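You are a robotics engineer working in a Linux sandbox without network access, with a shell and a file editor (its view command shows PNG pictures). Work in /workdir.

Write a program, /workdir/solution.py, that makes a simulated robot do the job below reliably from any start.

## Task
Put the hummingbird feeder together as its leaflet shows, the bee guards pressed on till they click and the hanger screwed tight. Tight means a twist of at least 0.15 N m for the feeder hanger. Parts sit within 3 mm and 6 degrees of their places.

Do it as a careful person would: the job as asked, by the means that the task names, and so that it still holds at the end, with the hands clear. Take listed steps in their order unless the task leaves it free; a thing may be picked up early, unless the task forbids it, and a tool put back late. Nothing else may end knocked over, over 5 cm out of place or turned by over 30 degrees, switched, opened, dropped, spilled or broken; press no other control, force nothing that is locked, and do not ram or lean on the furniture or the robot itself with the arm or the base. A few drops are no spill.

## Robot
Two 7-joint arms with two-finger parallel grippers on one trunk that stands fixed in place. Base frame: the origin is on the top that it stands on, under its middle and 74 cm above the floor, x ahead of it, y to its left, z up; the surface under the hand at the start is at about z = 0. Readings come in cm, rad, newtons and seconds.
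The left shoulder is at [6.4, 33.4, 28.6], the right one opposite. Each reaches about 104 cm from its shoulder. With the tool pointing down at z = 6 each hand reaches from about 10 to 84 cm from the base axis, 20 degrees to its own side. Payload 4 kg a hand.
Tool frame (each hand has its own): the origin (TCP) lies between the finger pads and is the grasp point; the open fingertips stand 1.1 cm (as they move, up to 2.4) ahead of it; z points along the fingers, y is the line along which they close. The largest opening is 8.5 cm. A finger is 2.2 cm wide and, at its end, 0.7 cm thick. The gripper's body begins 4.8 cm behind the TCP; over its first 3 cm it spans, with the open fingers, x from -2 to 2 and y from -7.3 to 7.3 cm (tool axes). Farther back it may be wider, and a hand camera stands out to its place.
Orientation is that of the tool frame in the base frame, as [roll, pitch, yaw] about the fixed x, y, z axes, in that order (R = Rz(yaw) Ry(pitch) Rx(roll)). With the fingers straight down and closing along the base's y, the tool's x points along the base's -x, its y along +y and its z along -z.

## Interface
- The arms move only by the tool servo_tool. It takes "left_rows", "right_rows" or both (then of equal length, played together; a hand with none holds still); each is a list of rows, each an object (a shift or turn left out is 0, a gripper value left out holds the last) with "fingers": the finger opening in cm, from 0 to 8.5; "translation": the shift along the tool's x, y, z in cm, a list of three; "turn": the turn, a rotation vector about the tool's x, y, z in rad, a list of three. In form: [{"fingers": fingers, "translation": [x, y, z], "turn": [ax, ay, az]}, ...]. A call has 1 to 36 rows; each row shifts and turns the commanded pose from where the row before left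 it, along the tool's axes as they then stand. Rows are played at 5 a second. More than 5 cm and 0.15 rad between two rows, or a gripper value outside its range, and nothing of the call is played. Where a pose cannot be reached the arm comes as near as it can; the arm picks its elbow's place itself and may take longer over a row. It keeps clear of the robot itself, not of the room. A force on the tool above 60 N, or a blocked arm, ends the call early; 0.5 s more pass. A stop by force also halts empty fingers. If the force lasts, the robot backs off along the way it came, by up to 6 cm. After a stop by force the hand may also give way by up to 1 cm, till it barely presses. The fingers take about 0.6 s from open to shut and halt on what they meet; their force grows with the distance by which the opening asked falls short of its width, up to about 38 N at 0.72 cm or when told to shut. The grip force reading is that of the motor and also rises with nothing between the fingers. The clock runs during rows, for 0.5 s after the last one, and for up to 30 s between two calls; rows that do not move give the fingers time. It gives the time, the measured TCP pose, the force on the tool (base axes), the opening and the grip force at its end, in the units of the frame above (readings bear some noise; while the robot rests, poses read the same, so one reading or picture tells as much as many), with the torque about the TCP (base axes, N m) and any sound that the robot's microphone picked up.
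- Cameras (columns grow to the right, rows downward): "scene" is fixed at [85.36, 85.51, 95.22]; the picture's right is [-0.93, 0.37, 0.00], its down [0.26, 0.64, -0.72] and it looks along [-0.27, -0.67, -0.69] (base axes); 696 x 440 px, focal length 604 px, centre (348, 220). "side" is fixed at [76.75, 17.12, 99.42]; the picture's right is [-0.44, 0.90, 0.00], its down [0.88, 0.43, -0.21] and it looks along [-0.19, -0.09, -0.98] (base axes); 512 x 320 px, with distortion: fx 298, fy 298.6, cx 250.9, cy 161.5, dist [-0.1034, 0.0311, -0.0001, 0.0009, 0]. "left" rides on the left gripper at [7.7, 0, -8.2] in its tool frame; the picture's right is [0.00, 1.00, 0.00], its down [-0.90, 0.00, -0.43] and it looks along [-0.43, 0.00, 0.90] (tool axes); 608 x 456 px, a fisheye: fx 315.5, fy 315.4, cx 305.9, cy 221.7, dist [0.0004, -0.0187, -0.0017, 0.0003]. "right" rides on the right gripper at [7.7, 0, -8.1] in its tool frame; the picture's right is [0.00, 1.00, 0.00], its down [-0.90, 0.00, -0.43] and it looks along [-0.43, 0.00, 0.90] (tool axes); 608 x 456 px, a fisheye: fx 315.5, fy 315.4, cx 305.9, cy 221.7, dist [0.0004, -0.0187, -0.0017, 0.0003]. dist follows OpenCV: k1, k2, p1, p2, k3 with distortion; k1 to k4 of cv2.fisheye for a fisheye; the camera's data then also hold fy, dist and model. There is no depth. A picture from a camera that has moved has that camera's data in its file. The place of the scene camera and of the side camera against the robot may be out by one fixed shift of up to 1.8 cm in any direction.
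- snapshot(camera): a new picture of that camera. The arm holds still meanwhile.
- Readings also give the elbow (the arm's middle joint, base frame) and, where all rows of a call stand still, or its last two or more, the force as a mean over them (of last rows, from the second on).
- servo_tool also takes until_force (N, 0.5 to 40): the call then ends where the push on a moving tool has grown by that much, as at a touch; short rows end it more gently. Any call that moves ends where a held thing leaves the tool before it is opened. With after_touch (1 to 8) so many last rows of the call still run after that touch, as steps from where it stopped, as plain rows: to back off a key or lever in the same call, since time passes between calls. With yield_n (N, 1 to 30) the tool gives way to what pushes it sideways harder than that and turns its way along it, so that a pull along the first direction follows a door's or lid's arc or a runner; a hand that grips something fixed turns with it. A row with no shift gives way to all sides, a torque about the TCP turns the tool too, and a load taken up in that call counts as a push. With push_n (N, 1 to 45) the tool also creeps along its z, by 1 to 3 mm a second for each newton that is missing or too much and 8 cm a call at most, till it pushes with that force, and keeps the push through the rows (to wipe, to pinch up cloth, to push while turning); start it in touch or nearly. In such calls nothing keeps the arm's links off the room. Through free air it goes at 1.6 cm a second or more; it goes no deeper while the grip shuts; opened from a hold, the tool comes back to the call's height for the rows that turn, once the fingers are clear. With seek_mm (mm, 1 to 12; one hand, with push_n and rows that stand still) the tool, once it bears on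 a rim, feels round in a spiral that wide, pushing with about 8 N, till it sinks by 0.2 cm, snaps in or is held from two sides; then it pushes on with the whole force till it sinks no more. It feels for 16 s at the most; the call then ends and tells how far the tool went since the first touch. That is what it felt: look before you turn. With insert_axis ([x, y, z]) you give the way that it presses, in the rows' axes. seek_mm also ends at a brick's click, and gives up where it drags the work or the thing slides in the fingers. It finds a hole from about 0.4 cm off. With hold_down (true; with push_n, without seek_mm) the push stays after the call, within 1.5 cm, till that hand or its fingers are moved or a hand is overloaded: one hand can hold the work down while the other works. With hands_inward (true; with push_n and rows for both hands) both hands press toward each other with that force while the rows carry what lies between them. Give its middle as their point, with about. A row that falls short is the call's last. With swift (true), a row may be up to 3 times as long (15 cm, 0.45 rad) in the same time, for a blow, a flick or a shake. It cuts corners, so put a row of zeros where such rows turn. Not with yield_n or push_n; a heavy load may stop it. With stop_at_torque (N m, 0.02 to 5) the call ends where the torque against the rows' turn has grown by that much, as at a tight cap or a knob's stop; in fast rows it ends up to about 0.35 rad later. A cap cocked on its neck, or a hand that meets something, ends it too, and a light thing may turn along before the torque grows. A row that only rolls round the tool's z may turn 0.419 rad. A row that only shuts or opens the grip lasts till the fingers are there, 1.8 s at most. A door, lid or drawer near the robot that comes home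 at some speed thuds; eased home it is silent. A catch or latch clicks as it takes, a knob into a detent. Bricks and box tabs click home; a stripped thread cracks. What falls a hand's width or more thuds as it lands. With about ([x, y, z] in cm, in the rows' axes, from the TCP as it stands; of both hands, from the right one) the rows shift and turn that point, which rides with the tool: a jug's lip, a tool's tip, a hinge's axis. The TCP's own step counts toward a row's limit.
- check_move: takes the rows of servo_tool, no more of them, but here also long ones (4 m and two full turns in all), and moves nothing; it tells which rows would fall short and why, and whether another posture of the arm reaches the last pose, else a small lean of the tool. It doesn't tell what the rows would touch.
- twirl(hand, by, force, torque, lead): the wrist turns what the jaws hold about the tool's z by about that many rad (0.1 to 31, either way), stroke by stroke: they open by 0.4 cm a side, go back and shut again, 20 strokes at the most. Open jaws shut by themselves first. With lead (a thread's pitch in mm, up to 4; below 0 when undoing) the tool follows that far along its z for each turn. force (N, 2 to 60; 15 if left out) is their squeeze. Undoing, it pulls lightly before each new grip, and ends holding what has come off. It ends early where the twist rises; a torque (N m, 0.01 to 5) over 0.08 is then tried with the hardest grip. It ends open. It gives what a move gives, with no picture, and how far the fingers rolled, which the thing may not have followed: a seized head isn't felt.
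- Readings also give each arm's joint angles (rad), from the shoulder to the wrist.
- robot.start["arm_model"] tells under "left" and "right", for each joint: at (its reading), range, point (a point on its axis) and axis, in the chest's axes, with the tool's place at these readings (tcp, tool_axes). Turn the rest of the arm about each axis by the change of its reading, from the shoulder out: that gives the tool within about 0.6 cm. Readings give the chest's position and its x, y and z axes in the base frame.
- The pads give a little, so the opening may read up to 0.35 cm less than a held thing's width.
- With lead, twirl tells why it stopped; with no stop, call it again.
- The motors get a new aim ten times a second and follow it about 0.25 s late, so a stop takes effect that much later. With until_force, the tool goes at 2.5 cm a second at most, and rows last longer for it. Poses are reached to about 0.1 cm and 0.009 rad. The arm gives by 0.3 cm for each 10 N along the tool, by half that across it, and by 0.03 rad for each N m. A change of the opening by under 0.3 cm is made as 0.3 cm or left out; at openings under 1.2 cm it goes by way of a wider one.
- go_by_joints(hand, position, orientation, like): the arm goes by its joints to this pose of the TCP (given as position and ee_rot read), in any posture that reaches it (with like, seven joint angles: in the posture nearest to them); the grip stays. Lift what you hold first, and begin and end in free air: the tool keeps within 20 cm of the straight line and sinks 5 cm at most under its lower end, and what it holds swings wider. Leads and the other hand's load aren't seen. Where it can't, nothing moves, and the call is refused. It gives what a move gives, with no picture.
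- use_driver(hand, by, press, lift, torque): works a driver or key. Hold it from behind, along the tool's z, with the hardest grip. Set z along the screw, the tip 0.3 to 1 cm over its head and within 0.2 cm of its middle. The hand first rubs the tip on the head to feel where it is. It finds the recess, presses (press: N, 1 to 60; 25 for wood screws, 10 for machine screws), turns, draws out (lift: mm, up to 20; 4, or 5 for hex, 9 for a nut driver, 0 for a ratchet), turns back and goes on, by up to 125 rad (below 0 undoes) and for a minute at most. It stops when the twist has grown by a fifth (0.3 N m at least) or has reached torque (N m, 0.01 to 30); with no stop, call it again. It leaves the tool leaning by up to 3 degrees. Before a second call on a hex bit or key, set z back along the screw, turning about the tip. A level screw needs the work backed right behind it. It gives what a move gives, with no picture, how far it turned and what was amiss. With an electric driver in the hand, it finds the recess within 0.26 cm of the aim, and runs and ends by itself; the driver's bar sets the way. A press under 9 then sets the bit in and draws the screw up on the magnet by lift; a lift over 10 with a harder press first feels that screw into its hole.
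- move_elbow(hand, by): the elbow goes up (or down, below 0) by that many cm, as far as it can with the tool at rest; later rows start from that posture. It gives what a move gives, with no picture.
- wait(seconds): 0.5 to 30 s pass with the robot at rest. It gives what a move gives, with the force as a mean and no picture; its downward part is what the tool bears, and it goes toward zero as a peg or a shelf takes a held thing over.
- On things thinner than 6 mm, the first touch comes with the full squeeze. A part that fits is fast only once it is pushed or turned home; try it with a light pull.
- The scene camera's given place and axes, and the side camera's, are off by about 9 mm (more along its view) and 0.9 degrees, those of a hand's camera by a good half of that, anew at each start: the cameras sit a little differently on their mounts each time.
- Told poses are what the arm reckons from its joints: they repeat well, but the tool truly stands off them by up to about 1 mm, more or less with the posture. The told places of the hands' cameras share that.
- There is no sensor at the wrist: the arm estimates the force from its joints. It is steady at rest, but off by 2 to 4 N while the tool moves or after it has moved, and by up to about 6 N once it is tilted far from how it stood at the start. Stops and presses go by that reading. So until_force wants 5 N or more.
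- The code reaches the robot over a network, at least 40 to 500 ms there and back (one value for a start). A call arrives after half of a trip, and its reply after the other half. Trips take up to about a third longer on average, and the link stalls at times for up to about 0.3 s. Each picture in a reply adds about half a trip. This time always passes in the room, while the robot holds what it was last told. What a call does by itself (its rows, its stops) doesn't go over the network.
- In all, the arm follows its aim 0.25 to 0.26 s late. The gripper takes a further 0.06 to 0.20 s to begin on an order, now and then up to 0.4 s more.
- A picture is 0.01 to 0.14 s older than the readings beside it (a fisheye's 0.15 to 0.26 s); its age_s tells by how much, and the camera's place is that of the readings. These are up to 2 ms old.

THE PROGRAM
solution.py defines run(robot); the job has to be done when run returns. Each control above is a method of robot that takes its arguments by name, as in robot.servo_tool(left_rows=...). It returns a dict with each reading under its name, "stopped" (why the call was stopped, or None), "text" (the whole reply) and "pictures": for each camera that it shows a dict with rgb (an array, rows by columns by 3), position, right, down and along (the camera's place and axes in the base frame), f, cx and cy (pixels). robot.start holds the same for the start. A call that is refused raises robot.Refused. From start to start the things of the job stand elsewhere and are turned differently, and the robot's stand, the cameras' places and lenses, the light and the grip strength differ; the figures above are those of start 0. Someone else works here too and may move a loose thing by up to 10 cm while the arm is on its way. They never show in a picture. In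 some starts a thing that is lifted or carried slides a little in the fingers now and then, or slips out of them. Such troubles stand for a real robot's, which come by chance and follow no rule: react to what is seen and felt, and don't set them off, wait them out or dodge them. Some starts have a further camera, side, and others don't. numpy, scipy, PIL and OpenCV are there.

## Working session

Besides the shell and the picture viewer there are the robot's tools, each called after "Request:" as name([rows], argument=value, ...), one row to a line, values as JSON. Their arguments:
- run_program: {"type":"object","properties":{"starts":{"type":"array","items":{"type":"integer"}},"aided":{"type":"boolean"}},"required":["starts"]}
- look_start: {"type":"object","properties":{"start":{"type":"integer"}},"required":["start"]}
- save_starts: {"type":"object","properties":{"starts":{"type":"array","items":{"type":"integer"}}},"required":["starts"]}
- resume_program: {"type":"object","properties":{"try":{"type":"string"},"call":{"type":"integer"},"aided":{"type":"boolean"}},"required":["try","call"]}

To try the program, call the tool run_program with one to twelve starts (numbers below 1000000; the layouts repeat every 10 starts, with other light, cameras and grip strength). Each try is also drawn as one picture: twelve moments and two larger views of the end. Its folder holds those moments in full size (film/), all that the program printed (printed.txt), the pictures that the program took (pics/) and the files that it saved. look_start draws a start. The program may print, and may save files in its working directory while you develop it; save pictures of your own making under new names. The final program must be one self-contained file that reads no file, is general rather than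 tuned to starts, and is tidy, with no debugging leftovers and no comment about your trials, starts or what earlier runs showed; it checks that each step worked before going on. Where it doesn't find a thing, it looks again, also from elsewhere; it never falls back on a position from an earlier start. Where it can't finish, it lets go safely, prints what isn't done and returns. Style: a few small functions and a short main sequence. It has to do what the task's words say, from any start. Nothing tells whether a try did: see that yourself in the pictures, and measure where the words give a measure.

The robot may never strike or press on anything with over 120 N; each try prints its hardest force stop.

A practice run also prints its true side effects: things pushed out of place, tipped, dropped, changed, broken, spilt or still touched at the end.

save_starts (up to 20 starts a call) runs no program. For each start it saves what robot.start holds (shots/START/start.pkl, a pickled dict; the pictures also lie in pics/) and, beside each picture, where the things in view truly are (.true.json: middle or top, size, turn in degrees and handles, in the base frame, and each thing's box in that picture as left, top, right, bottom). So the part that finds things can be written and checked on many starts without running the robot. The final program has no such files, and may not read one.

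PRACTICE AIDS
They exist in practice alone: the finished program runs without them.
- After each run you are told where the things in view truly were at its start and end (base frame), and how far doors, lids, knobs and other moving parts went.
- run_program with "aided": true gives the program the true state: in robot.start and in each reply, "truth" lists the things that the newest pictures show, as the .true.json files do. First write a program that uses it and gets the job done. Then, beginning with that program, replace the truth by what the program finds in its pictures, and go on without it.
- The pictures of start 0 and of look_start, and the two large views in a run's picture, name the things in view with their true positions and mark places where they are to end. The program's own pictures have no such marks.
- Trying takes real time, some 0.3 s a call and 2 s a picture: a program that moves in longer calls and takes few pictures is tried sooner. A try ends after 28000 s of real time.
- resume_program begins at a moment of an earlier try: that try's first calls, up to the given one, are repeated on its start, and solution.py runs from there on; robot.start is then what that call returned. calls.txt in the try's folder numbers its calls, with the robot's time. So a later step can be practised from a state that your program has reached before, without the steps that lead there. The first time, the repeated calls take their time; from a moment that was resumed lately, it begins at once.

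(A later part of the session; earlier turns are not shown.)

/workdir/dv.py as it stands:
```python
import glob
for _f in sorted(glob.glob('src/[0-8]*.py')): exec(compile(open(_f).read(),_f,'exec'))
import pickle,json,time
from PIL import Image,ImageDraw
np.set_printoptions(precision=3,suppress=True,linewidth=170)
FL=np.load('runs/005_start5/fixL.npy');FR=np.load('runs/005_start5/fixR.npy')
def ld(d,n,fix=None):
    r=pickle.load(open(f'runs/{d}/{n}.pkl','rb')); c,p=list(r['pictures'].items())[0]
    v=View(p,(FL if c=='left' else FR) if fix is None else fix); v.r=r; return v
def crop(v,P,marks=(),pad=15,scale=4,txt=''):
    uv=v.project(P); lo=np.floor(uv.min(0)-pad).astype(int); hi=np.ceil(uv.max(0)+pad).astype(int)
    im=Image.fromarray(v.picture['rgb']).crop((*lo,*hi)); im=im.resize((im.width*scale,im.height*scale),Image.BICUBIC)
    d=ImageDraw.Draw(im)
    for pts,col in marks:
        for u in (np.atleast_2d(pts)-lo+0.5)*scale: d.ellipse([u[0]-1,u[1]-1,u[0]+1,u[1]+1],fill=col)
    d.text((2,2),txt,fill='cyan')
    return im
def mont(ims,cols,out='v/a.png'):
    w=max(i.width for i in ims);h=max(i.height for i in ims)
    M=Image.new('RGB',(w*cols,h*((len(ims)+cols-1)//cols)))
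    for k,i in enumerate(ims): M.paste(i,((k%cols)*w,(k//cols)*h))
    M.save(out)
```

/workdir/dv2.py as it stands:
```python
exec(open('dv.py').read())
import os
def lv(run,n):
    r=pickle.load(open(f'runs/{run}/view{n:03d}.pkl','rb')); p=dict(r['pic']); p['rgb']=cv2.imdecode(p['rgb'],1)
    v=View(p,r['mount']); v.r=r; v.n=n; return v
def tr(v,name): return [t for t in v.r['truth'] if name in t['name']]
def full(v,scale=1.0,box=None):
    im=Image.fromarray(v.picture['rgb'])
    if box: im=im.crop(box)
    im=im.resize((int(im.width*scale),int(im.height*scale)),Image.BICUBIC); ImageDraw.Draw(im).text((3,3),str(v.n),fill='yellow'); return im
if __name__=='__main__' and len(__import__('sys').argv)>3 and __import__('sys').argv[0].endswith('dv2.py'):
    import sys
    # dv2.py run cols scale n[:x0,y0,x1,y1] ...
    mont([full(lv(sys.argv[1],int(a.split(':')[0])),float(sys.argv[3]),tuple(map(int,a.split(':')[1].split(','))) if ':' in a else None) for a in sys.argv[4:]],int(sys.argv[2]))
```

Request:
run_program(starts=[24,30,31,32,33,34,35,36,37,38,39,40], aided=true)

```text
start 24: the program ran to its end; ended at 1086 s after 690 calls; force stops 0; side effects: none; picture: runs/021_start24/film.png
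truly, at the start (base frame, cm): nectar basin middle [45.6, -4.7, 3.4], turned 98.0 degrees; feeder cover middle [47.5, -29.9, 1.5], turned 62.0 degrees; feeder flower middle [59.5, 7.7, 0.5], turned 115.0 degrees; feeder flower middle [59.1, 14.5, 0.5], turned 116.0 degrees; feeder flower middle [50.2, 8.6, 0.5], turned 130.0 degrees; feeder flower middle [48.6, 15.9, 0.5], turned 126.0 degrees; ant moat middle [55.4, 27.4, 0.9], turned 122.0 degrees; bee guard middle [42.8, 6.5, 0.8], turned 78.0 degrees; bee guard middle [39.7, 12.6, 0.8], turned 109.0 degrees; bee guard middle [31.7, 9.8, 0.8], turned 117.0 degrees; bee guard middle [36.0, 9.9, 0.8], turned 75.0 degrees; feeder hanger middle [32.6, 21.3, 5.3], turned 90.0 degrees; feeder leaflet middle [17.3, 4.8, 13.3], turned 86.0 degrees
truly, at the end (base frame, cm): nectar basin middle [45.7, -4.4, 3.4], turned 94.0 degrees; feeder cover middle [45.7, -4.4, 4.3], turned 59.0 degrees; feeder flower middle [47.0, -9.5, 4.5], turned 130.0 degrees; feeder flower middle [44.5, 0.6, 4.5], turned 130.0 degrees; feeder flower middle [50.7, -3.2, 4.5], turned 130.0 degrees; feeder flower middle [40.7, -5.7, 4.5], turned 134.0 degrees; ant moat middle [45.7, -4.5, 6.0], turned 145.0 degrees; bee guard middle [50.8, -3.1, 5.5], turned 74.0 degrees; bee guard middle [44.4, 0.6, 5.5], turned 105.0 degrees; bee guard middle [47.0, -9.5, 5.5], turned 113.0 degrees; bee guard middle [40.7, -5.7, 5.5], turned 70.0 degrees; feeder hanger middle [45.7, -4.4, 10.9], turned 71.0 degrees; feeder leaflet middle [17.3, 4.8, 13.3], turned 86.0 degrees; pulp cup middle [32.0, -56.2, 3.5], turned 90.0 degrees; juice cup middle [34.5, -66.8, 3.5], turned 90.0 degrees; juicer auger middle [15.5, -55.8, 3.5], turned 90.0 degrees
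put_all: the flower is not where it was
put_all: the left hand was stopped: stopped in row 7 (left hand): the held thing left the tool; the commanded pose is now the measured one
The feeder is put together.

start 30: the program ran to its end; ended at 1009 s after 621 calls; force stops 1, the hardest at 60 N; side effects: none; picture: runs/021_start30/film.png
truly, at the start (base frame, cm): nectar basin middle [48.4, -3.8, 3.4], turned 78.0 degrees; feeder cover middle [52.0, -30.0, 1.5], turned 67.0 degrees; feeder flower middle [61.4, 9.2, 0.5], turned 98.0 degrees; feeder flower middle [54.7, 10.4, 0.5], turned 92.0 degrees; feeder flower middle [47.1, 9.4, 0.5], turned 144.0 degrees; feeder flower middle [48.3, 19.5, 0.5], turned 160.0 degrees; ant moat middle [57.2, 28.9, 0.9], turned 92.0 degrees; bee guard middle [37.3, 3.4, 0.8], turned 86.0 degrees; bee guard middle [39.9, 22.0, 0.8], turned 94.0 degrees; bee guard middle [35.8, 13.3, 0.8], turned 87.0 degrees; bee guard middle [39.1, 14.6, 0.8], turned 77.0 degrees; feeder hanger middle [40.1, 28.3, 5.3], turned 86.0 degrees; feeder leaflet middle [21.2, 2.6, 13.3], turned 96.0 degrees
truly, at the end (base frame, cm): nectar basin middle [48.7, -3.4, 3.4], turned -95.0 degrees; feeder cover middle [48.6, -3.4, 4.3], turned -99.0 degrees; feeder flower middle [51.6, -7.6, 4.5], turned -95.0 degrees; feeder flower middle [52.8, -0.4, 4.5], turned -104.0 degrees; feeder flower middle [44.4, -6.4, 4.5], turned -27.0 degrees; feeder flower middle [45.6, 0.9, 4.5], turned -34.0 degrees; ant moat middle [48.6, -3.3, 6.0], turned -66.0 degrees; bee guard middle [44.4, -6.4, 5.5], turned -81.0 degrees; bee guard middle [45.6, 0.9, 5.5], turned -71.0 degrees; bee guard middle [51.6, -7.6, 5.5], turned -78.0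 degrees; bee guard middle [52.9, -0.4, 5.5], turned -90.0 degrees; feeder hanger middle [48.7, -3.4, 10.9], turned -108.0 degrees; feeder leaflet middle [21.2, 2.6, 13.3], turned 96.0 degrees; pulp cup middle [32.0, -56.2, 3.5], turned 90.0 degrees; juice cup middle [34.5, -66.8, 3.5], turned 90.0 degrees; juicer auger middle [15.5, -55.8, 3.5], turned 90.0 degrees
The feeder is put together.

start 31: the program ran to its end; ended at 1095 s after 668 calls; force stops 0; side effects: none; picture: runs/021_start31/film.png
truly, at the start (base frame, cm): nectar basin middle [41.9, -7.2, 3.4], turned 82.0 degrees; feeder cover middle [45.3, -33.5, 1.5], turned 91.0 degrees; feeder flower middle [56.2, -1.2, 0.5], turned 89.0 degrees; feeder flower middle [59.0, 8.7, 0.5], turned 125.0 degrees; feeder flower middle [51.5, 8.4, 0.5], turned 107.0 degrees; feeder flower middle [45.4, 6.5, 0.5], turned 171.0 degrees; ant moat middle [46.2, 30.0, 0.9], turned 97.0 degrees; bee guard middle [34.3, 5.5, 0.8], turned 127.0 degrees; bee guard middle [48.4, 21.6, 0.8], turned 91.0 degrees; bee guard middle [39.2, 3.5, 0.8], turned 81.0 degrees; bee guard middle [35.9, 15.6, 0.8], turned 86.0 degrees; feeder hanger middle [36.9, 22.0, 5.3], turned 124.0 degrees; feeder leaflet middle [18.5, -3.2, 13.3], turned 94.0 degrees
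truly, at the end (base frame, cm): nectar basin middle [42.0, -7.1, 3.4], turned 79.0 degrees; feeder cover middle [42.0, -7.1, 4.3], turned 89.0 degrees; feeder flower middle [38.5, -3.4, 4.5], turned 88.0 degrees; feeder flower middle [38.3, -10.7, 4.5], turned 86.0 degrees; feeder flower middle [45.6, -10.9, 4.5], turned 87.0 degrees; feeder flower middle [45.8, -3.5, 4.5], turned 160.0 degrees; ant moat middle [42.0, -7.2, 6.0], turned 97.0 degrees; bee guard middle [45.6, -10.9, 5.5], turned 124.0 degrees; bee guard middle [38.4, -3.4, 5.5], turned 88.0 degrees; bee guard middle [45.8, -3.6, 5.5], turned 78.0 degrees; bee guard middle [38.3, -10.7, 5.5], turned 84.0 degrees; feeder hanger middle [42.0, -7.1, 10.9], turned 109.0 degrees; feeder leaflet middle [18.5, -3.2, 13.3], turned 94.0 degrees; pulp cup middle [32.0, -56.2, 3.5], turned 90.0 degrees; juice cup middle [34.5, -66.8, 3.5], turned 90.0 degrees; juicer auger middle [15.5, -55.8, 3.5], turned 90.0 degrees
put_all: the flower is not where it was
The feeder is put together.

start 32: the program ran to its end; ended at 796 s after 657 calls; force stops 0; side effects: none; picture: runs/021_start32/film.png
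truly, at the start (base frame, cm): nectar basin middle [45.4, -2.8, 3.4], turned 98.0 degrees; feeder cover middle [43.0, -29.5, 1.5], turned 79.0 degrees; feeder flower middle [61.0, 1.0, 0.5], turned 63.0 degrees; feeder flower middle [58.5, 12.7, 0.5], turned 137.0 degrees; feeder flower middle [50.7, 10.9, 0.5], turned 113.0 degrees; feeder flower middle [47.3, 17.8, 0.5], turned 154.0 degrees; ant moat middle [59.1, 26.4, 0.9], turned 81.0 degrees; bee guard middle [44.9, 8.5, 0.8], turned 119.0 degrees; bee guard middle [41.0, 16.0, 0.8], turned 112.0 degrees; bee guard middle [37.7, 12.2, 0.8], turned 95.0 degrees; bee guard middle [35.2, 20.0, 0.8], turned 109.0 degrees; feeder hanger middle [42.8, 30.3, 5.3], turned 112.0 degrees; pulp cup middle [32.0, -56.2, 3.5], turned 90.0 degrees; feeder leaflet middle [22.3, 6.4, 13.3], turned 90.0 degrees; juice cup middle [34.5, -66.8, 3.5], turned 90.0 degrees
truly, at the end (base frame, cm): nectar basin middle [45.4, -3.0, 3.4], turned 92.0 degrees; feeder cover middle [45.4, -3.0, 4.3], turned 73.0 degrees; feeder flower middle [47.8, -7.6, 4.5], turned 74.0 degrees; feeder flower middle [40.9, -5.4, 4.5], turned 145.0 degrees; feeder flower middle [50.0, -0.6, 4.5], turned 71.0 degrees; feeder flower middle [43.1, 1.6, 4.5], turned 147.0 degrees; ant moat middle [45.4, -3.0, 6.0], turned 74.0 degrees; bee guard middle [50.0, -0.6, 5.5], turned 118.0 degrees; bee guard middle [40.8, -5.4, 5.5], turned 106.0 degrees; bee guard middle [43.0, 1.6, 5.5], turned 90.0 degrees; bee guard middle [47.9, -7.6, 5.5], turned 103.0 degrees; feeder hanger middle [45.4, -3.0, 10.9], turned 93.0 degrees; feeder leaflet middle [22.3, 6.4, 13.3], turned 90.0 degrees; pulp cup middle [32.0, -56.2, 3.5], turned 90.0 degrees; juice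 cup middle [34.5, -66.8, 3.5], turned 90.0 degrees; juicer auger middle [15.5, -55.8, 3.5], turned 90.0 degrees
put_all: the flower is not where it was
The feeder is put together.

start 33: the program ran to its end; ended at 998 s after 611 calls; force stops 0; side effects: none; picture: runs/021_start33/film.png
truly, at the start (base frame, cm): nectar basin middle [46.9, -4.2, 3.4], turned 98.0 degrees; feeder cover middle [50.9, -29.5, 1.5], turned 99.0 degrees; feeder flower middle [59.1, 5.9, 0.5], turned 99.0 degrees; feeder flower middle [64.8, 12.3, 0.5], turned 110.0 degrees; feeder flower middle [48.2, 9.6, 0.5], turned 134.0 degrees; feeder flower middle [54.9, 13.0, 0.5], turned 121.0 degrees; ant moat middle [48.7, 25.1, 0.9], turned 123.0 degrees; bee guard middle [53.3, 7.3, 0.8], turned 70.0 degrees; bee guard middle [40.5, 14.9, 0.8], turned 109.0 degrees; bee guard middle [35.4, 14.2, 0.8], turned 123.0 degrees; bee guard middle [35.5, 6.7, 0.8], turned 73.0 degrees; feeder hanger middle [34.6, 27.6, 5.3], turned 90.0 degrees; feeder leaflet middle [21.3, -2.1, 13.3], turned 91.0 degrees
truly, at the end (base frame, cm): nectar basin middle [47.1, -4.7, 3.4], turned 85.0 degrees; feeder cover middle [47.1, -4.7, 4.3], turned 86.0 degrees; feeder flower middle [43.2, -8.1, 4.5], turned 90.0 degrees; feeder flower middle [50.5, -8.7, 4.5], turned 90.0 degrees; feeder flower middle [43.8, -0.8, 4.5], turned 87.0 degrees; feeder flower middle [51.0, -1.4, 4.5], turned 91.0 degrees; ant moat middle [47.2, -4.6, 6.0], turned -177.0 degrees; bee guard middle [50.5, -8.7, 5.5], turned 57.0 degrees; bee guard middle [43.7, -0.8, 5.5], turned 95.0 degrees; bee guard middle [43.2, -8.1, 5.5], turned 108.0 degrees; bee guard middle [51.0, -1.4, 5.5], turned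 58.0 degrees; feeder hanger middle [47.1, -4.7, 10.9], turned 60.0 degrees; feeder leaflet middle [21.3, -2.1, 13.3], turned 91.0 degrees; pulp cup middle [32.0, -56.2, 3.5], turned 90.0 degrees; juice cup middle [34.5, -66.8, 3.5], turned 90.0 degrees; juicer auger middle [15.5, -55.8, 3.5], turned 90.0 degrees
The feeder is put together.

start 34: the program ran to its end; ended at 1049 s after 753 calls; force stops 0; side effects: none; picture: runs/021_start34/film.png
truly, at the start (base frame, cm): nectar basin middle [45.6, -4.7, 3.4], turned 98.0 degrees; feeder cover middle [47.5, -29.9, 1.5], turned 62.0 degrees; feeder flower middle [59.5, 7.7, 0.5], turned 115.0 degrees; feeder flower middle [59.1, 14.5, 0.5], turned 116.0 degrees; feeder flower middle [50.2, 8.6, 0.5], turned 130.0 degrees; feeder flower middle [48.6, 15.9, 0.5], turned 126.0 degrees; ant moat middle [55.4, 27.4, 0.9], turned 122.0 degrees; bee guard middle [42.8, 6.5, 0.8], turned 78.0 degrees; bee guard middle [39.7, 12.6, 0.8], turned 109.0 degrees; bee guard middle [31.7, 9.8, 0.8], turned 117.0 degrees; bee guard middle [36.0, 9.9, 0.8], turned 75.0 degrees; feeder hanger middle [32.6, 21.3, 5.3], turned 90.0 degrees; feeder leaflet middle [17.3, 4.8, 13.3], turned 86.0 degrees
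truly, at the end (base frame, cm): nectar basin middle [45.2, -4.7, 3.4], turned 77.0 degrees; feeder cover middle [45.1, -4.7, 4.3], turned 46.0 degrees; feeder flower middle [45.0, 0.4, 4.5], turned 118.0 degrees; feeder flower middle [45.2, -9.9, 4.5], turned 119.0 degrees; feeder flower middle [50.2, -4.6, 4.5], turned 117.0 degrees; feeder flower middle [40.0, -4.8, 4.5], turned 117.0 degrees; ant moat middle [45.2, -4.7, 6.0], turned 101.0 degrees; bee guard middle [50.3, -4.6, 5.5], turned 56.0 degrees; bee guard middle [45.0, 0.5, 5.5], turned 87.0 degrees; bee guard middle [39.9, -4.8, 5.5], turned 95.0 degrees; bee guard middle [45.2, -9.9, 5.5], turned 54.0 degrees; feeder hanger middle [45.2, -4.7, 10.9], turned 56.0 degrees; feeder leaflet middle [17.3, 4.8, 13.3], turned 86.0 degrees; pulp cup middle [32.0, -56.2, 3.5], turned 90.0 degrees; juice cup middle [34.5, -66.8, 3.5], turned 90.0 degrees; juicer auger middle [15.5, -55.8, 3.5], turned 90.0 degrees
put_cover: the right hand was stopped: stopped in row 4 (right hand): the held thing left the tool; the commanded pose is now the measured one
put_all: the bee guard is not where it was
check_all: a bee guard is not in its place
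check_all: a bee guard is not in its place
check_all: a bee guard is not in its place
check_all: a bee guard is not in its place
check_all: a bee guard is not in its place
check_all: a bee guard is not in its place
check_all: a bee guard is not in its place
check_all: a bee guard is not in its place
check_all: a bee guard is not in its place
The feeder is put together.

start 35: the program ran to its end; ended at 1091 s after 690 calls; force stops 0; side effects: none; picture: runs/021_start35/film.png
truly, at the start (base frame, cm): nectar basin middle [47.9, -4.2, 3.4], turned 61.0 degrees; feeder cover middle [45.6, -31.2, 1.5], turned 119.0 degrees; feeder flower middle [56.2, 10.0, 0.5], turned 83.0 degrees; feeder flower middle [58.6, 21.6, 0.5], turned 112.0 degrees; feeder flower middle [46.1, 10.8, 0.5], turned 128.0 degrees; feeder flower middle [46.0, 17.9, 0.5], turned 127.0 degrees; ant moat middle [48.5, 26.0, 0.9], turned 113.0 degrees; bee guard middle [40.1, 9.8, 0.8], turned 105.0 degrees; bee guard middle [37.8, 21.5, 0.8], turned 109.0 degrees; bee guard middle [33.5, 5.6, 0.8], turned 68.0 degrees; bee guard middle [32.4, 11.5, 0.8], turned 106.0 degrees; feeder hanger middle [40.8, 30.6, 5.3], turned 74.0 degrees; feeder leaflet middle [17.7, -0.8, 13.3], turned 96.0 degrees
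truly, at the end (base frame, cm): nectar basin middle [47.9, -4.0, 3.4], turned 47.0 degrees; feeder cover middle [47.9, -4.0, 4.3], turned 98.0 degrees; feeder flower middle [51.1, 0.2, 4.5], turned 97.0 degrees; feeder flower middle [52.1, -7.1, 4.5], turned 93.0 degrees; feeder flower middle [43.7, -0.8, 4.5], turned 99.0 degrees; feeder flower middle [44.7, -8.1, 4.5], turned 102.0 degrees; ant moat middle [47.9, -4.1, 6.0], turned 99.0 degrees; bee guard middle [51.0, 0.2, 5.5], turned 88.0 degrees; bee guard middle [44.8, -8.1, 5.5], turned 95.0 degrees; bee guard middle [43.7, -0.8, 5.5], turned 54.0 degrees; bee guard middle [52.1, -7.1, 5.5], turned 93.0 degrees; feeder hanger middle [47.9, -4.0, 10.9], turned 44.0 degrees; feeder leaflet middle [17.7, -0.8, 13.3], turned 96.0 degrees; pulp cup middle [32.0, -56.2, 3.5], turned 90.0 degrees; juice cup middle [34.5, -66.8, 3.5], turned 90.0 degrees; juicer auger middle [15.5, -55.8, 3.5], turned 90.0 degrees
put_all: the flower is not where it was
put_all: the hanger has shifted in the fingers
The feeder is put together.

start 36: the program ran to its end; ended at 982 s after 712 calls; force stops 0; side effects: none; picture: runs/021_start36/film.png
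truly, at the start (base frame, cm): nectar basin middle [45.7, -3.2, 3.4], turned 90.0 degrees; feeder cover middle [50.3, -31.0, 1.5], turned 124.0 degrees; feeder flower middle [64.8, 1.3, 0.5], turned 115.0 degrees; feeder flower middle [63.5, 18.2, 0.5], turned 111.0 degrees; feeder flower middle [56.0, 11.6, 0.5], turned 131.0 degrees; feeder flower middle [54.5, 20.5, 0.5], turned 141.0 degrees; ant moat middle [47.9, 28.4, 0.9], turned 81.0 degrees; bee guard middle [34.3, 3.7, 0.8], turned 66.0 degrees; bee guard middle [43.2, 19.2, 0.8], turned 118.0 degrees; bee guard middle [35.9, 10.4, 0.8], turned 82.0 degrees; bee guard middle [47.2, 11.4, 0.8], turned 58.0 degrees; feeder hanger middle [40.8, 25.7, 5.3], turned 77.0 degrees; feeder leaflet middle [16.2, 3.8, 13.3], turned 88.0 degrees
truly, at the end (base frame, cm): nectar basin middle [45.8, -2.8, 3.4], turned 69.0 degrees; feeder cover middle [45.7, -2.8, 4.3], turned 106.0 degrees; feeder flower middle [50.2, -5.2, 4.5], turned 105.0 degrees; feeder flower middle [43.3, -7.3, 4.5], turned 105.0 degrees; feeder flower middle [48.2, 1.7, 4.5], turned 109.0 degrees; feeder flower middle [41.2, -0.3, 4.5], turned 108.0 degrees; ant moat middle [45.8, -2.8, 6.0], turned 55.0 degrees; bee guard middle [50.3, -5.3, 5.5], turned 45.0 degrees; bee guard middle [41.1, -0.3, 5.5], turned 94.0 degrees; bee guard middle [43.2, -7.4, 5.5], turned 60.0 degrees; bee guard middle [48.2, 1.8, 5.5], turned 37.0 degrees; feeder hanger middle [45.8, -2.8, 10.9], turned 40.0 degrees; feeder leaflet middle [16.2, 3.8, 13.3], turned 88.0 degrees; pulp cup middle [32.0, -56.2, 3.5], turned 90.0 degrees; juice cup middle [34.5, -66.8, 3.5], turned 90.0 degrees; juicer auger middle [15.5, -55.8, 3.5], turned 90.0 degrees
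put_cover: the right hand was stopped: stopped in row 6 (right hand): the held thing left the tool; the commanded pose is now the measured one
put_cover: the cover is not where it was
put_all: the left hand was stopped: stopped in row 5 (left hand): the held thing left the tool; the commanded pose is now the measured one
The feeder is put together.

start 37: the program ran to its end; ended at 863 s after 652 calls; force stops 0; side effects: none; picture: runs/021_start37/film.png
truly, at the start (base frame, cm): nectar basin middle [45.5, -5.8, 3.4], turned 68.0 degrees; feeder cover middle [53.4, -28.8, 1.5], turned 87.0 degrees; feeder flower middle [65.9, 5.0, 0.5], turned 104.0 degrees; feeder flower middle [59.1, 17.9, 0.5], turned 122.0 degrees; feeder flower middle [57.4, 9.6, 0.5], turned 155.0 degrees; feeder flower middle [46.9, 14.5, 0.5], turned 127.0 degrees; ant moat middle [50.0, 31.0, 0.9], turned 80.0 degrees; bee guard middle [41.0, 9.5, 0.8], turned 94.0 degrees; bee guard middle [48.1, 6.6, 0.8], turned 88.0 degrees; bee guard middle [36.6, 9.9, 0.8], turned 88.0 degrees; bee guard middle [40.6, 17.3, 0.8], turned 93.0 degrees; feeder hanger middle [39.5, 21.9, 5.3], turned 78.0 degrees; feeder leaflet middle [20.1, 0.2, 13.3], turned 91.0 degrees
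truly, at the end (base frame, cm): nectar basin middle [45.7, -5.5, 3.4], turned 59.0 degrees; feeder cover middle [45.6, -5.5, 4.3], turned 77.0 degrees; feeder flower middle [48.4, -10.0, 4.5], turned 74.0 degrees; feeder flower middle [41.2, -8.3, 4.5], turned 80.0 degrees; feeder flower middle [42.9, -1.1, 4.5], turned 147.0 degrees; feeder flower middle [50.1, -2.8, 4.5], turned 152.0 degrees; ant moat middle [45.6, -5.5, 6.0], turned 69.0 degrees; bee guard middle [48.3, -9.9, 5.5], turned 85.0 degrees; bee guard middle [42.8, -1.1, 5.5], turned 79.0 degrees; bee guard middle [41.2, -8.3, 5.5], turned 78.0 degrees; bee guard middle [50.0, -2.8, 5.5], turned 87.0 degrees; feeder hanger middle [45.7, -5.5, 10.9], turned 55.0 degrees; feeder leaflet middle [20.1, 0.2, 13.3], turned 91.0 degrees; pulp cup middle [32.0, -56.2, 3.5], turned 90.0 degrees; juice cup middle [34.5, -66.8, 3.5], turned 90.0 degrees; juicer auger middle [15.5, -55.8, 3.5], turned 90.0 degrees
put_cover: the cover is not where it was
put_all: the left hand was stopped: stopped in row 6 (left hand): the held thing left the tool; the commanded pose is now the measured one
The feeder is put together.

start 38: the program ran to its end; ended at 1148 s after 682 calls; force stops 0; side effects: none; picture: runs/021_start38/film.png
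truly, at the start (base frame, cm): nectar basin middle [47.8, -5.4, 3.4], turned 122.0 degrees; feeder cover middle [44.8, -29.9, 1.5], turned 106.0 degrees; feeder flower middle [55.8, 10.5, 0.5], turned 89.0 degrees; feeder flower middle [54.4, 17.9, 0.5], turned 115.0 degrees; feeder flower middle [47.8, 10.9, 0.5], turned 123.0 degrees; feeder flower middle [46.9, 19.5, 0.5], turned 132.0 degrees; ant moat middle [63.3, 16.2, 0.9], turned 66.0 degrees; bee guard middle [42.3, 13.1, 0.8], turned 115.0 degrees; bee guard middle [33.3, 14.3, 0.8], turned 64.0 degrees; bee guard middle [34.0, -1.1, 0.8], turned 97.0 degrees; bee guard middle [31.3, 20.0, 0.8], turned 66.0 degrees; feeder hanger middle [41.4, 26.8, 5.3], turned 123.0 degrees; feeder leaflet middle [19.6, -6.2, 13.3], turned 93.0 degrees
truly, at the end (base frame, cm): nectar basin middle [46.2, -4.9, 3.4], turned 85.0 degrees; feeder cover middle [46.2, -4.8, 4.3], turned 70.0 degrees; feeder flower middle [41.5, -7.0, 4.5], turned 70.0 degrees; feeder flower middle [48.4, -9.5, 4.5], turned 68.0 degrees; feeder flower middle [50.9, -2.6, 4.5], turned 69.0 degrees; feeder flower middle [44.0, -0.2, 4.5], turned 72.0 degrees; ant moat middle [46.1, -5.0, 6.0], turned 29.0 degrees; bee guard middle [50.9, -2.7, 5.5], turned 78.0 degrees; bee guard middle [44.0, -0.1, 5.5], turned 28.0 degrees; bee guard middle [41.5, -7.0, 5.5], turned 60.0 degrees; bee guard middle [48.4, -9.6, 5.5], turned 29.0 degrees; feeder hanger middle [46.2, -4.9, 10.9], turned 75.0 degrees; feeder leaflet middle [19.6, -6.2, 13.3], turned 93.0 degrees; pulp cup middle [32.0, -56.2, 3.5], turned 90.0 degrees; juice cup middle [34.5, -66.8, 3.5], turned 90.0 degrees; juicer auger middle [15.5, -55.8, 3.5], turned 90.0 degrees
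The feeder is put together.

start 39: the program ran to its end; ended at 584 s after 445 calls; force stops 1, the hardest at 60 N; side effects: none; picture: runs/021_start39/film.png
truly, at the start (base frame, cm): nectar basin middle [49.8, -5.3, 3.4], turned 98.0 degrees; feeder cover middle [53.3, -27.8, 1.5], turned 104.0 degrees; feeder flower middle [56.3, 11.2, 0.5], turned 81.0 degrees; feeder flower middle [64.8, 6.0, 0.5], turned 99.0 degrees; feeder flower middle [49.3, 9.7, 0.5], turned 129.0 degrees; feeder flower middle [47.6, 17.5, 0.5], turned 150.0 degrees; ant moat middle [50.9, 29.4, 0.9], turned 114.0 degrees; bee guard middle [43.0, 7.3, 0.8], turned 112.0 degrees; bee guard middle [42.9, 19.5, 0.8], turned 89.0 degrees; bee guard middle [36.5, 8.5, 0.8], turned 121.0 degrees; bee guard middle [37.6, 20.2, 0.8], turned 85.0 degrees; feeder hanger middle [29.0, 24.6, 5.3], turned 74.0 degrees; feeder leaflet middle [20.5, -3.6, 13.3], turned 82.0 degrees
truly, at the end (base frame, cm): nectar basin middle [50.0, -5.2, 3.4], turned 98.0 degrees; feeder cover middle [50.0, -5.3, 4.3], turned 104.0 degrees; feeder flower middle [47.4, -9.7, 4.5], turned 105.0 degrees; feeder flower middle [45.6, -2.6, 4.5], turned 100.0 degrees; feeder flower middle [49.1, 4.5, 0.5], turned 130.0 degrees; feeder flower middle [52.7, -0.8, 4.5], turned 179.0 degrees; ant moat middle [50.9, 29.4, 0.9], turned 114.0 degrees; bee guard middle [43.0, 7.3, 0.8], turned 112.0 degrees; bee guard middle [42.9, 19.5, 0.8], turned 89.0 degrees; bee guard middle [36.5, 8.5, 0.8], turned 121.0 degrees; bee guard middle [37.6, 20.2, 0.8], turned 85.0 degrees; feeder hanger middle [29.0, 24.6, 5.3], turned 74.0 degrees; feeder leaflet middle [20.5, -3.6, 13.3], turned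 82.0 degrees; pulp cup middle [32.0, -56.2, 3.5], turned 90.0 degrees; juice cup middle [34.5, -66.8, 3.5], turned 90.0 degrees; juicer auger middle [15.5, -55.8, 3.5], turned 90.0 degrees
put_all: the flower is not where it was
put_all: no flower is in sight
put_all: no flower is in sight
put_all: the left hand was stopped: stopped in row 16 (left hand): the force on the tool passed its limit at 60 N (the readings are from after the stop); the commanded pose is now the measured one
put_all: no flower is in sight
put_all: no flower is in sight
put_all: no flower is in sight
put_all: no flower is in sight
put_all: no flower is in sight
put_all: no flower is in sight
put_all: no flower is in sight
put_all: no flower is in sight
Not done: flowers on the posts; bee guards on the posts; bee guard 1 pressed home; bee guard 2 pressed home; bee guard 3 pressed home; bee guard 4 pressed home; ant moat on the stud; hanger on the stud; hanger screwed tight; last check

start 40: the program ran to its end; ended at 799 s after 608 calls; force stops 0; side effects: none; picture: runs/021_start40/film.png
truly, at the start (base frame, cm): nectar basin middle [48.4, -3.8, 3.4], turned 78.0 degrees; feeder cover middle [52.0, -30.0, 1.5], turned 67.0 degrees; feeder flower middle [61.4, 9.2, 0.5], turned 98.0 degrees; feeder flower middle [54.7, 10.4, 0.5], turned 92.0 degrees; feeder flower middle [47.1, 9.4, 0.5], turned 144.0 degrees; feeder flower middle [48.3, 19.5, 0.5], turned 160.0 degrees; ant moat middle [57.2, 28.9, 0.9], turned 92.0 degrees; bee guard middle [37.3, 3.4, 0.8], turned 86.0 degrees; bee guard middle [39.9, 22.0, 0.8], turned 94.0 degrees; bee guard middle [35.8, 13.3, 0.8], turned 87.0 degrees; bee guard middle [39.1, 14.6, 0.8], turned 77.0 degrees; feeder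 hanger middle [40.1, 28.3, 5.3], turned 86.0 degrees; feeder leaflet middle [21.2, 2.6, 13.3], turned 96.0 degrees
truly, at the end (base frame, cm): nectar basin middle [48.7, -3.2, 3.4], turned 68.0 degrees; feeder cover middle [48.7, -3.1, 4.3], turned 57.0 degrees; feeder flower middle [49.7, -8.2, 4.5], turned 55.0 degrees; feeder flower middle [43.7, -4.2, 4.5], turned 54.0 degrees; feeder flower middle [53.7, -2.1, 4.5], turned 128.0 degrees; feeder flower middle [47.7, 1.9, 4.5], turned 129.0 degrees; ant moat middle [48.7, -3.2, 6.0], turned 82.0 degrees; bee guard middle [53.8, -2.1, 5.5], turned 76.0 degrees; bee guard middle [49.8, -8.2, 5.5], turned 83.0 degrees; bee guard middle [43.6, -4.2, 5.5], turned 77.0 degrees; bee guard middle [47.6, 2.0, 5.5], turned 67.0 degrees; feeder hanger middle [48.7, -3.2, 10.9], turned 65.0 degrees; feeder leaflet middle [21.2, 2.6, 13.3], turned 96.0 degrees; pulp cup middle [32.0, -56.2, 3.5], turned 90.0 degrees; juice cup middle [34.5, -66.8, 3.5], turned 90.0 degrees; juicer auger middle [15.5, -55.8, 3.5], turned 90.0 degrees
The feeder is put together.
```

```bash
cd /workdir; grep -n -B7 -A10 "passed its limit" runs/021_start30/log.txt | cut -c1-170; echo ------; grep -n -B12 -A3 "passed its limit" runs/021_start39/log.txt | cut -c1-190 | head -30; grep -n -B5 -A6 "flower is not where" runs/021_start39/log.txt | cut -c1-190; echo -----; grep -B5 "check_all: a bee" runs/021_start34/log.txt | cut -c1-150 | head -7
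```

```text
325-    > 948.7 l [48.49 -3.63 16.32] F [ 0.2  1.1 -1.3] T [-0.01 -0.04 -0.02] w 0.4  
326-  . twist [L F 3.14 0.30] -> False yaw -1.59 [48.49 -3.63 16.32]
327-    > 950.9 l [48.46 -3.58 16.34] F [ 0.4  0.8 -0.4] T [-0.01  0.14  0.04] w 3.59  
328-    > 954.1 l [48.48 -3.68 16.36] F [0.7 0.1 0. ] T [-0.02 -0.04  0.06] w 3.59  
329-    > 955.2 l [48.45 -3.57 16.37] F [ 1.7 -0.2 -0.7] T [-0.02  0.06  0.06] w 3.59  
330-    > 956.8 l [48.46 -3.55 16.35] F [ 1.4 -0.1 -0.9] T [-0.03  0.04  0.05] w 0.4  
331-    > 958.1 l [48.44 -3.52 16.35] F [ 1.9 -4.6 17.4] T [0.19 0.04 0.13] w 0.4  
332:    > 959.4 l [48.44 -3.47 16.24] F [ 0.3  0.1 -0.3] T [0.1  0.03 0.01] w 0.4 stopped in row 2 (left hand): the force on the tool passed its limit at 60 N (the readin
333-    > 961.2 l [48.4  -3.63 16.33] F [ 0.4  0.5 -1.5] T [-0.01 -0.08  0.03] w 0.4  
334-  . twist [L F 3.15 0.30] -> True yaw 1.39 [48.4  -3.63 16.33]
335-    > 964.5 l [48.45 -3.6  16.24] F [ 2.5 -3.  14.3] T [0.14 0.04 0.06] w 0.4  
336-    > 966.7 l [48.5  -3.62 16.25] F [ 3.  -1.9 11.8] T [-0.09  0.   -0.06] w 0.4  
337-    > 968.0 l [48.46 -3.68 16.32] F [-0.7  0.3 -0.9] T [-0.06 -0.27  0.03] w 0.4  
338-  . twist [L F 0.25 0.05] -> False yaw 1.15 [48.46 -3.68 16.32]
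339-  . is_tight [L F] -> False spoke -67.2 share 0.86 TRUE [48.5, -4.0] z2.8 yaw 23.0 tilt 0 TRUE [48.4, -4.0] z5.7 yaw 66.0 tilt 0
340-    > 971.3 l [48.52 -3.6  16.23] F [ 3.7 -2.4 14.2] T [0.12 0.02 0.15] w 0.4  
341-    > 975.4 l [48.29 -3.63 16.21] F [ 1.1  0.1 13. ] T [-0.17  0.43  0.32] w 0.4  
342-    > 976.9 l [48.47 -3.62 16.26] F [ 1.4  0.6 -0.3] T [-0.16  0.2  -0.05] w 0.4  
------
117-  . agree [[v66 v67 v68] hanger 0.00] -> [[29.02 24.75 -0.  ]] 
118-put_all: no flower is in sight
119-  . after let_go v69 []
120-  . inspect [L F] -> v70 [50.03 -5.22  2.8 ] spoke 14.3 share 0.97 TRUE [50.0, -5.3] z2.8 yaw 104.0 tilt 0
121-  . seated v70 flower True score 0.87 off 0.00  TRUE [52.7, -0.8] z4.0 yaw 179.0 tilt 0
122-  . seated v70 flower True score 0.83 off 0.10  TRUE [45.6, -2.6] z4.0 yaw 100.0 tilt 0
123-  . seated v70 flower True score 0.83 off 0.09  TRUE [47.4, -9.7] z4.0 yaw 105.0 tilt 0
124-  . seated v70 flower False score 0.00 off 0.18 
125-  . agree [[v71 v72 v73] flower 0.00] -> [[72.38 50.18 -0.  ]] 
126-  . agree [[v71 v72 v73] bee guard 0.00] -> [[43.   19.55  0.  ] [43.12  7.25  0.  ] [37.62 20.31  0.  ] [36.48  8.48  0.  ] [ 21.68 -49.93   0.  ]] 
127-  . agree [[v71 v72 v73] ant moat 0.00] -> [[50.99 29.5   0.  ]] 
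128-  . agree [[v71 v72 v73] hanger 0.00] -> [[28.98 24.78 -0.  ]] 
129:    > 394.5 l [69.16 41.42 17.49] F [-0.8 -0.3  1.1] T [-0.07 -0.06 -0.05] w 4.73 stopped in row 16 (left hand): the force on the tool passed its limit at 60 N (the readings are from aft
130:put_all: the left hand was stopped: stopped in row 16 (left hand): the force on the tool passed its limit at 60 N (the readings are from after the stop); the commanded pose is now the me
131-  . after let_go v74 []
132-  . inspect [L F] -> v75 [50.01 -5.22  2.8 ] spoke 14.3 share 0.97 TRUE [50.0, -5.3] z2.8 yaw 104.0 tilt 0
133-  . seated v75 flower True score 0.88 off 0.00  TRUE [52.7, -0.8] z4.0 yaw 179.0 tilt 0
32-  . agree [[v27 v28 v29] bee guard 0.00] -> [[43.  19.6 -0. ] [36.48  8.53  0.  ] [43.09  7.3   0.  ] [37.67 20.3   0.  ]] 
33-  . agree [[v27 v28 v29] ant moat 0.00] -> [[51.   29.52  0.  ]] 
34-  . agree [[v27 v28 v29] hanger 0.00] -> [[28.91 24.76 -0.  ]] 
35-  . measure [v30 flower [49.31  9.75 -0.  ]] -> [[49.34  9.72 -0.  ] -0.57] share 1.00 TRUE [49.3, 9.7] z0.0 yaw 129.0 tilt 0
36-  . best_grip [flower [49.34  9.72 -0.  ] -0.57 [arr arr arr arr arr arr arr arr]] -> [-1.52 0.00] 
37:  ! measure [v31 flower [49.34  9.72 -0.  ]] the flower is not where it was
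38:put_all: the flower is not where it was
39-  . after let_go v32 []
40-  . inspect [L F] -> v33 [50.02 -5.22  2.8 ] spoke 14.3 share 1.00 TRUE [50.0, -5.3] z2.8 yaw 104.0 tilt 0
41-  . seated v33 flower False score 0.00 off 0.63 
42-  . seated v33 flower False score 0.00 off 0.53 
43-  . seated v33 flower False score 0.00 off 0.93 
44-  . seated v33 flower False score 0.00 off 0.85 
-----
  . inspect [L F] -> v145 [45.16 -4.66  2.8 ] spoke -43.3 share 0.99 TRUE [45.1, -4.7] z2.8 yaw 46.0 tilt 0
  . seated v145 bee guard True score 0.99 off 0.07  TRUE [50.3, -4.6] z4.7 yaw 56.0 tilt 0
  . seated v145 bee guard True score 0.93 off 0.08  TRUE [45.0, 0.5] z4.7 yaw 87.0 tilt 0
  . seated v145 bee guard False score 0.49 off 0.87  TRUE [39.9, -4.8] z4.7 yaw 95.0 tilt 0
  . seated v145 bee guard True score 0.92 off 0.08  TRUE [45.2, -9.9] z4.7 yaw 54.0 tilt 0
check_all: a bee guard is not in its place
--
```

```bash
cd /workdir; for s in 24 34 36 37; do echo "--- $s"; grep -B2 -A2 -E "^    >.*held thing left" runs/021_start$s/log.txt | cut -c1-130 | grep -v "^put_"; done; grep -h confirm runs/021*/log.txt | awk '{print $5, $7}' | sort -n | awk 'NR<=5{print} {if($2>m)m=$2} END{print NR, "max off", m}'
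```

```text
--- 24
  . measure [v117 ant moat [55.41 27.43  0.  ]] -> [[55.38 27.51  0.  ] 0.00] share 0.86 TRUE [55.4, 27.5] z0.0 yaw 122.0 tilt 0
  . check_hold [L v117 0.35] -> None off [ 0.01 -0.07  2.63] turn 0.00 w 4.8
    > 792.2 l [55.39 27.41 14.68] F [ 1.  -2.4 -2.6] T [0.23 0.14 0.05] w 1.76 stopped in row 7 (left hand): the held thing left t
  . after let_go v118 []
--- 34
  . measure [v14 cover [ 47.43 -29.86   0.  ]] -> [[ 47.38 -29.88   0.  ] 0.00] share 1.00 TRUE [47.5, -29.9] z0.0 yaw 62.0 tilt 0
  . check_hold [R v14 0.35] -> None off [ 0.04 -0.02  3.72] turn 0.00 w 2.86
    > 80.1 r [ 47.33 -29.87  10.18] F [-1.9  0.9 -1.3] T [-0.09 -0.25 -0.16] w 0.0 stopped in row 4 (right hand): the held thing l
  . after let_go v15 []
--- 36
  . measure [v14 cover [ 50.23 -31.03   0.  ]] -> [[ 50.12 -31.12   0.  ] 0.00] share 1.00 TRUE [50.3, -31.1] z0.0 yaw 124.0 tilt 
  . check_hold [R v14 0.35] -> None off [-0.16  0.02  3.75] turn 0.00 w 2.96
    > 76.8 r [ 50.2  -31.04  15.69] F [-1.1  0.  -1.7] T [ 0.01 -0.13  0.  ] w 0.0 stopped in row 6 (right hand): the held thing l
  . after let_go v15 []
--
  . measure [v133 hanger [40.72 25.61  0.  ]] -> [[40.66 25.63  0.  ] 1.36] share 0.71 TRUE [40.7, 25.7] z0.0 yaw 78.0 tilt 0
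  . check_hold [L v133 0.35] -> None off [-0.05 -0.06 10.51] turn 0.00 w 0.39
    > 790.7 l [40.72 25.63 18.54] F [0.6 0.9 1.2] T [-0.07  0.17 -0.13] w 0.0 stopped in row 5 (left hand): the held thing left th
  . after let_go v134 []
--- 37
  . measure [v65 flower [65.88  5.04 -0.  ]] -> [[65.81  5.1  -0.  ] 0.32] share 1.00 TRUE [65.8, 5.1] z0.0 yaw 104.0 tilt 0
  . check_hold [L v65 0.35] -> None off [-0.08 -0.03  2.59] turn 0.39 w 3.38
    > 349.0 l [65.91  5.1  13.99] F [0.3 1.8 2.2] T [-0.1  -0.04  0.04] w 0.0 stopped in row 6 (left hand): the held thing left th
  . after let_go v66 []
0.53 0.03
0.56 0.02
0.56 0.04
0.56 0.09
0.57 0.03
113 max off 0.28
```

```bash
cd /workdir; sed -n 300,326p runs/021_start30/log.txt | cut -c1-150 | grep -E "twist|is_tight|inspect"; sed -n 338,365p runs/021_start30/log.txt | cut -c1-170; python3 dv2.py 021_start39 3 0.85 71 72 73; cp v/a.png v/b.png; python3 dv2.py 021_start34 1 1.3 145:130,20,480,330
```

```text
  . twist [L F 3.14 0.30] -> False yaw -1.60 [48.49 -3.63 16.27]
  . twist [L F 3.14 0.30] -> False yaw -1.60 [48.49 -3.52 16.33]
  . twist [L F 3.14 0.30] -> False yaw -1.60 [48.49 -3.6  16.37]
  . twist [L F 3.14 0.30] -> False yaw -1.59 [48.49 -3.63 16.32]
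  . twist [L F 0.25 0.05] -> False yaw 1.15 [48.46 -3.68 16.32]
  . is_tight [L F] -> False spoke -67.2 share 0.86 TRUE [48.5, -4.0] z2.8 yaw 23.0 tilt 0 TRUE [48.4, -4.0] z5.7 yaw 66.0 tilt 0
    > 971.3 l [48.52 -3.6  16.23] F [ 3.7 -2.4 14.2] T [0.12 0.02 0.15] w 0.4  
    > 975.4 l [48.29 -3.63 16.21] F [ 1.1  0.1 13. ] T [-0.17  0.43  0.32] w 0.4  
    > 976.9 l [48.47 -3.62 16.26] F [ 1.4  0.6 -0.3] T [-0.16  0.2  -0.05] w 0.4  
  . twist [L F 2.75 0.30] -> False yaw -1.59 [48.47 -3.62 16.26]
    > 979.3 l [48.46 -3.65 16.39] F [ 0.5  1.2 -1.2] T [-0.27  0.01 -0.02] w 3.59  
    > 982.5 l [48.48 -3.72 16.37] F [-0.1  0.3  0.1] T [-0.1  -0.13  0.1 ] w 3.59  
    > 983.6 l [48.44 -3.95 16.37] F [0.2 0.9 0.3] T [-0.1  -0.01 -0.07] w 3.59  
    > 985.2 l [48.39 -3.98 16.34] F [ 0.4  0.2 -0.5] T [0.03 0.12 0.  ] w 0.4  
    > 986.5 l [48.39 -3.94 16.33] F [ 1.6 -2.  18. ] T [0.16 0.16 0.03] w 0.4  
    > 987.6 l [48.34 -3.99 16.33] F [ 1.6 -0.5 -0.5] T [0.15 0.45 0.12] w 0.4 stopped in row 2 (left hand): the torque grew by the amount asked; the commanded pose is now
    > 988.7 l [48.46 -3.98 16.32] F [-0.6 -1.2 -0.3] T [0.19 0.08 0.09] w 0.4  
  . twist [L F 3.14 0.30] -> True yaw 1.49 [48.46 -3.98 16.32]
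    > 992.1 l [48.43 -3.96 16.31] F [ 1.4 -2.4 18.3] T [0.25 0.18 0.03] w 0.4  
    > 994.2 l [48.47 -3.75 16.3 ] F [ 0.1  0.5 17.9] T [ 0.01 -0.47  0.44] w 0.48  
    > 995.6 l [48.5 -4.  16.3] F [ 2.6  1.6 -1.1] T [-0.27  0.01  0.06] w 0.4  
  . twist [L F 0.25 0.05] -> False yaw 1.26 [48.5 -4.  16.3]
  . is_tight [L F] -> True spoke -99.8 share 0.88 TRUE [48.6, -3.4] z2.8 yaw -99.0 tilt 0 TRUE [48.7, -3.4] z5.6 yaw -108.0 tilt 0
    > 999.2 l [48.47 -4.04 16.3 ] F [ 0.5 -0.2 -0.9] T [-0.05 -0.11  0.05] w 3.59  
    > 1000.5 l [48.4  -3.98 21.4 ] F [ 0.9  0.6 -1.1] T [-0.07 -0.01 -0.03] w 3.59  
== 1000.5 check_all [F]
  . inspect [L F] -> v129 [48.52 -3.32  2.8 ] spoke -99.8 share 1.00 TRUE [48.6, -3.4] z2.8 yaw -99.0 tilt 0
  . seated v129 bee guard True score 0.94 off 0.07  TRUE [51.6, -7.6] z4.7 yaw -78.0 tilt 0
  . seated v129 bee guard True score 0.94 off 0.07  TRUE [52.9, -0.4] z4.7 yaw -90.0 tilt 0
  . seated v129 bee guard True score 0.89 off 0.09  TRUE [45.6, 0.9] z4.7 yaw -71.0 tilt 0
  . seated v129 bee guard True score 0.88 off 0.09  TRUE [44.4, -6.4] z4.7 yaw -81.0 tilt 0
  . inspect [L F] -> v130 [48.54 -3.32  2.8 ] spoke -99.8 share 1.00 TRUE [48.6, -3.4] z2.8 yaw -99.0 tilt 0
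```

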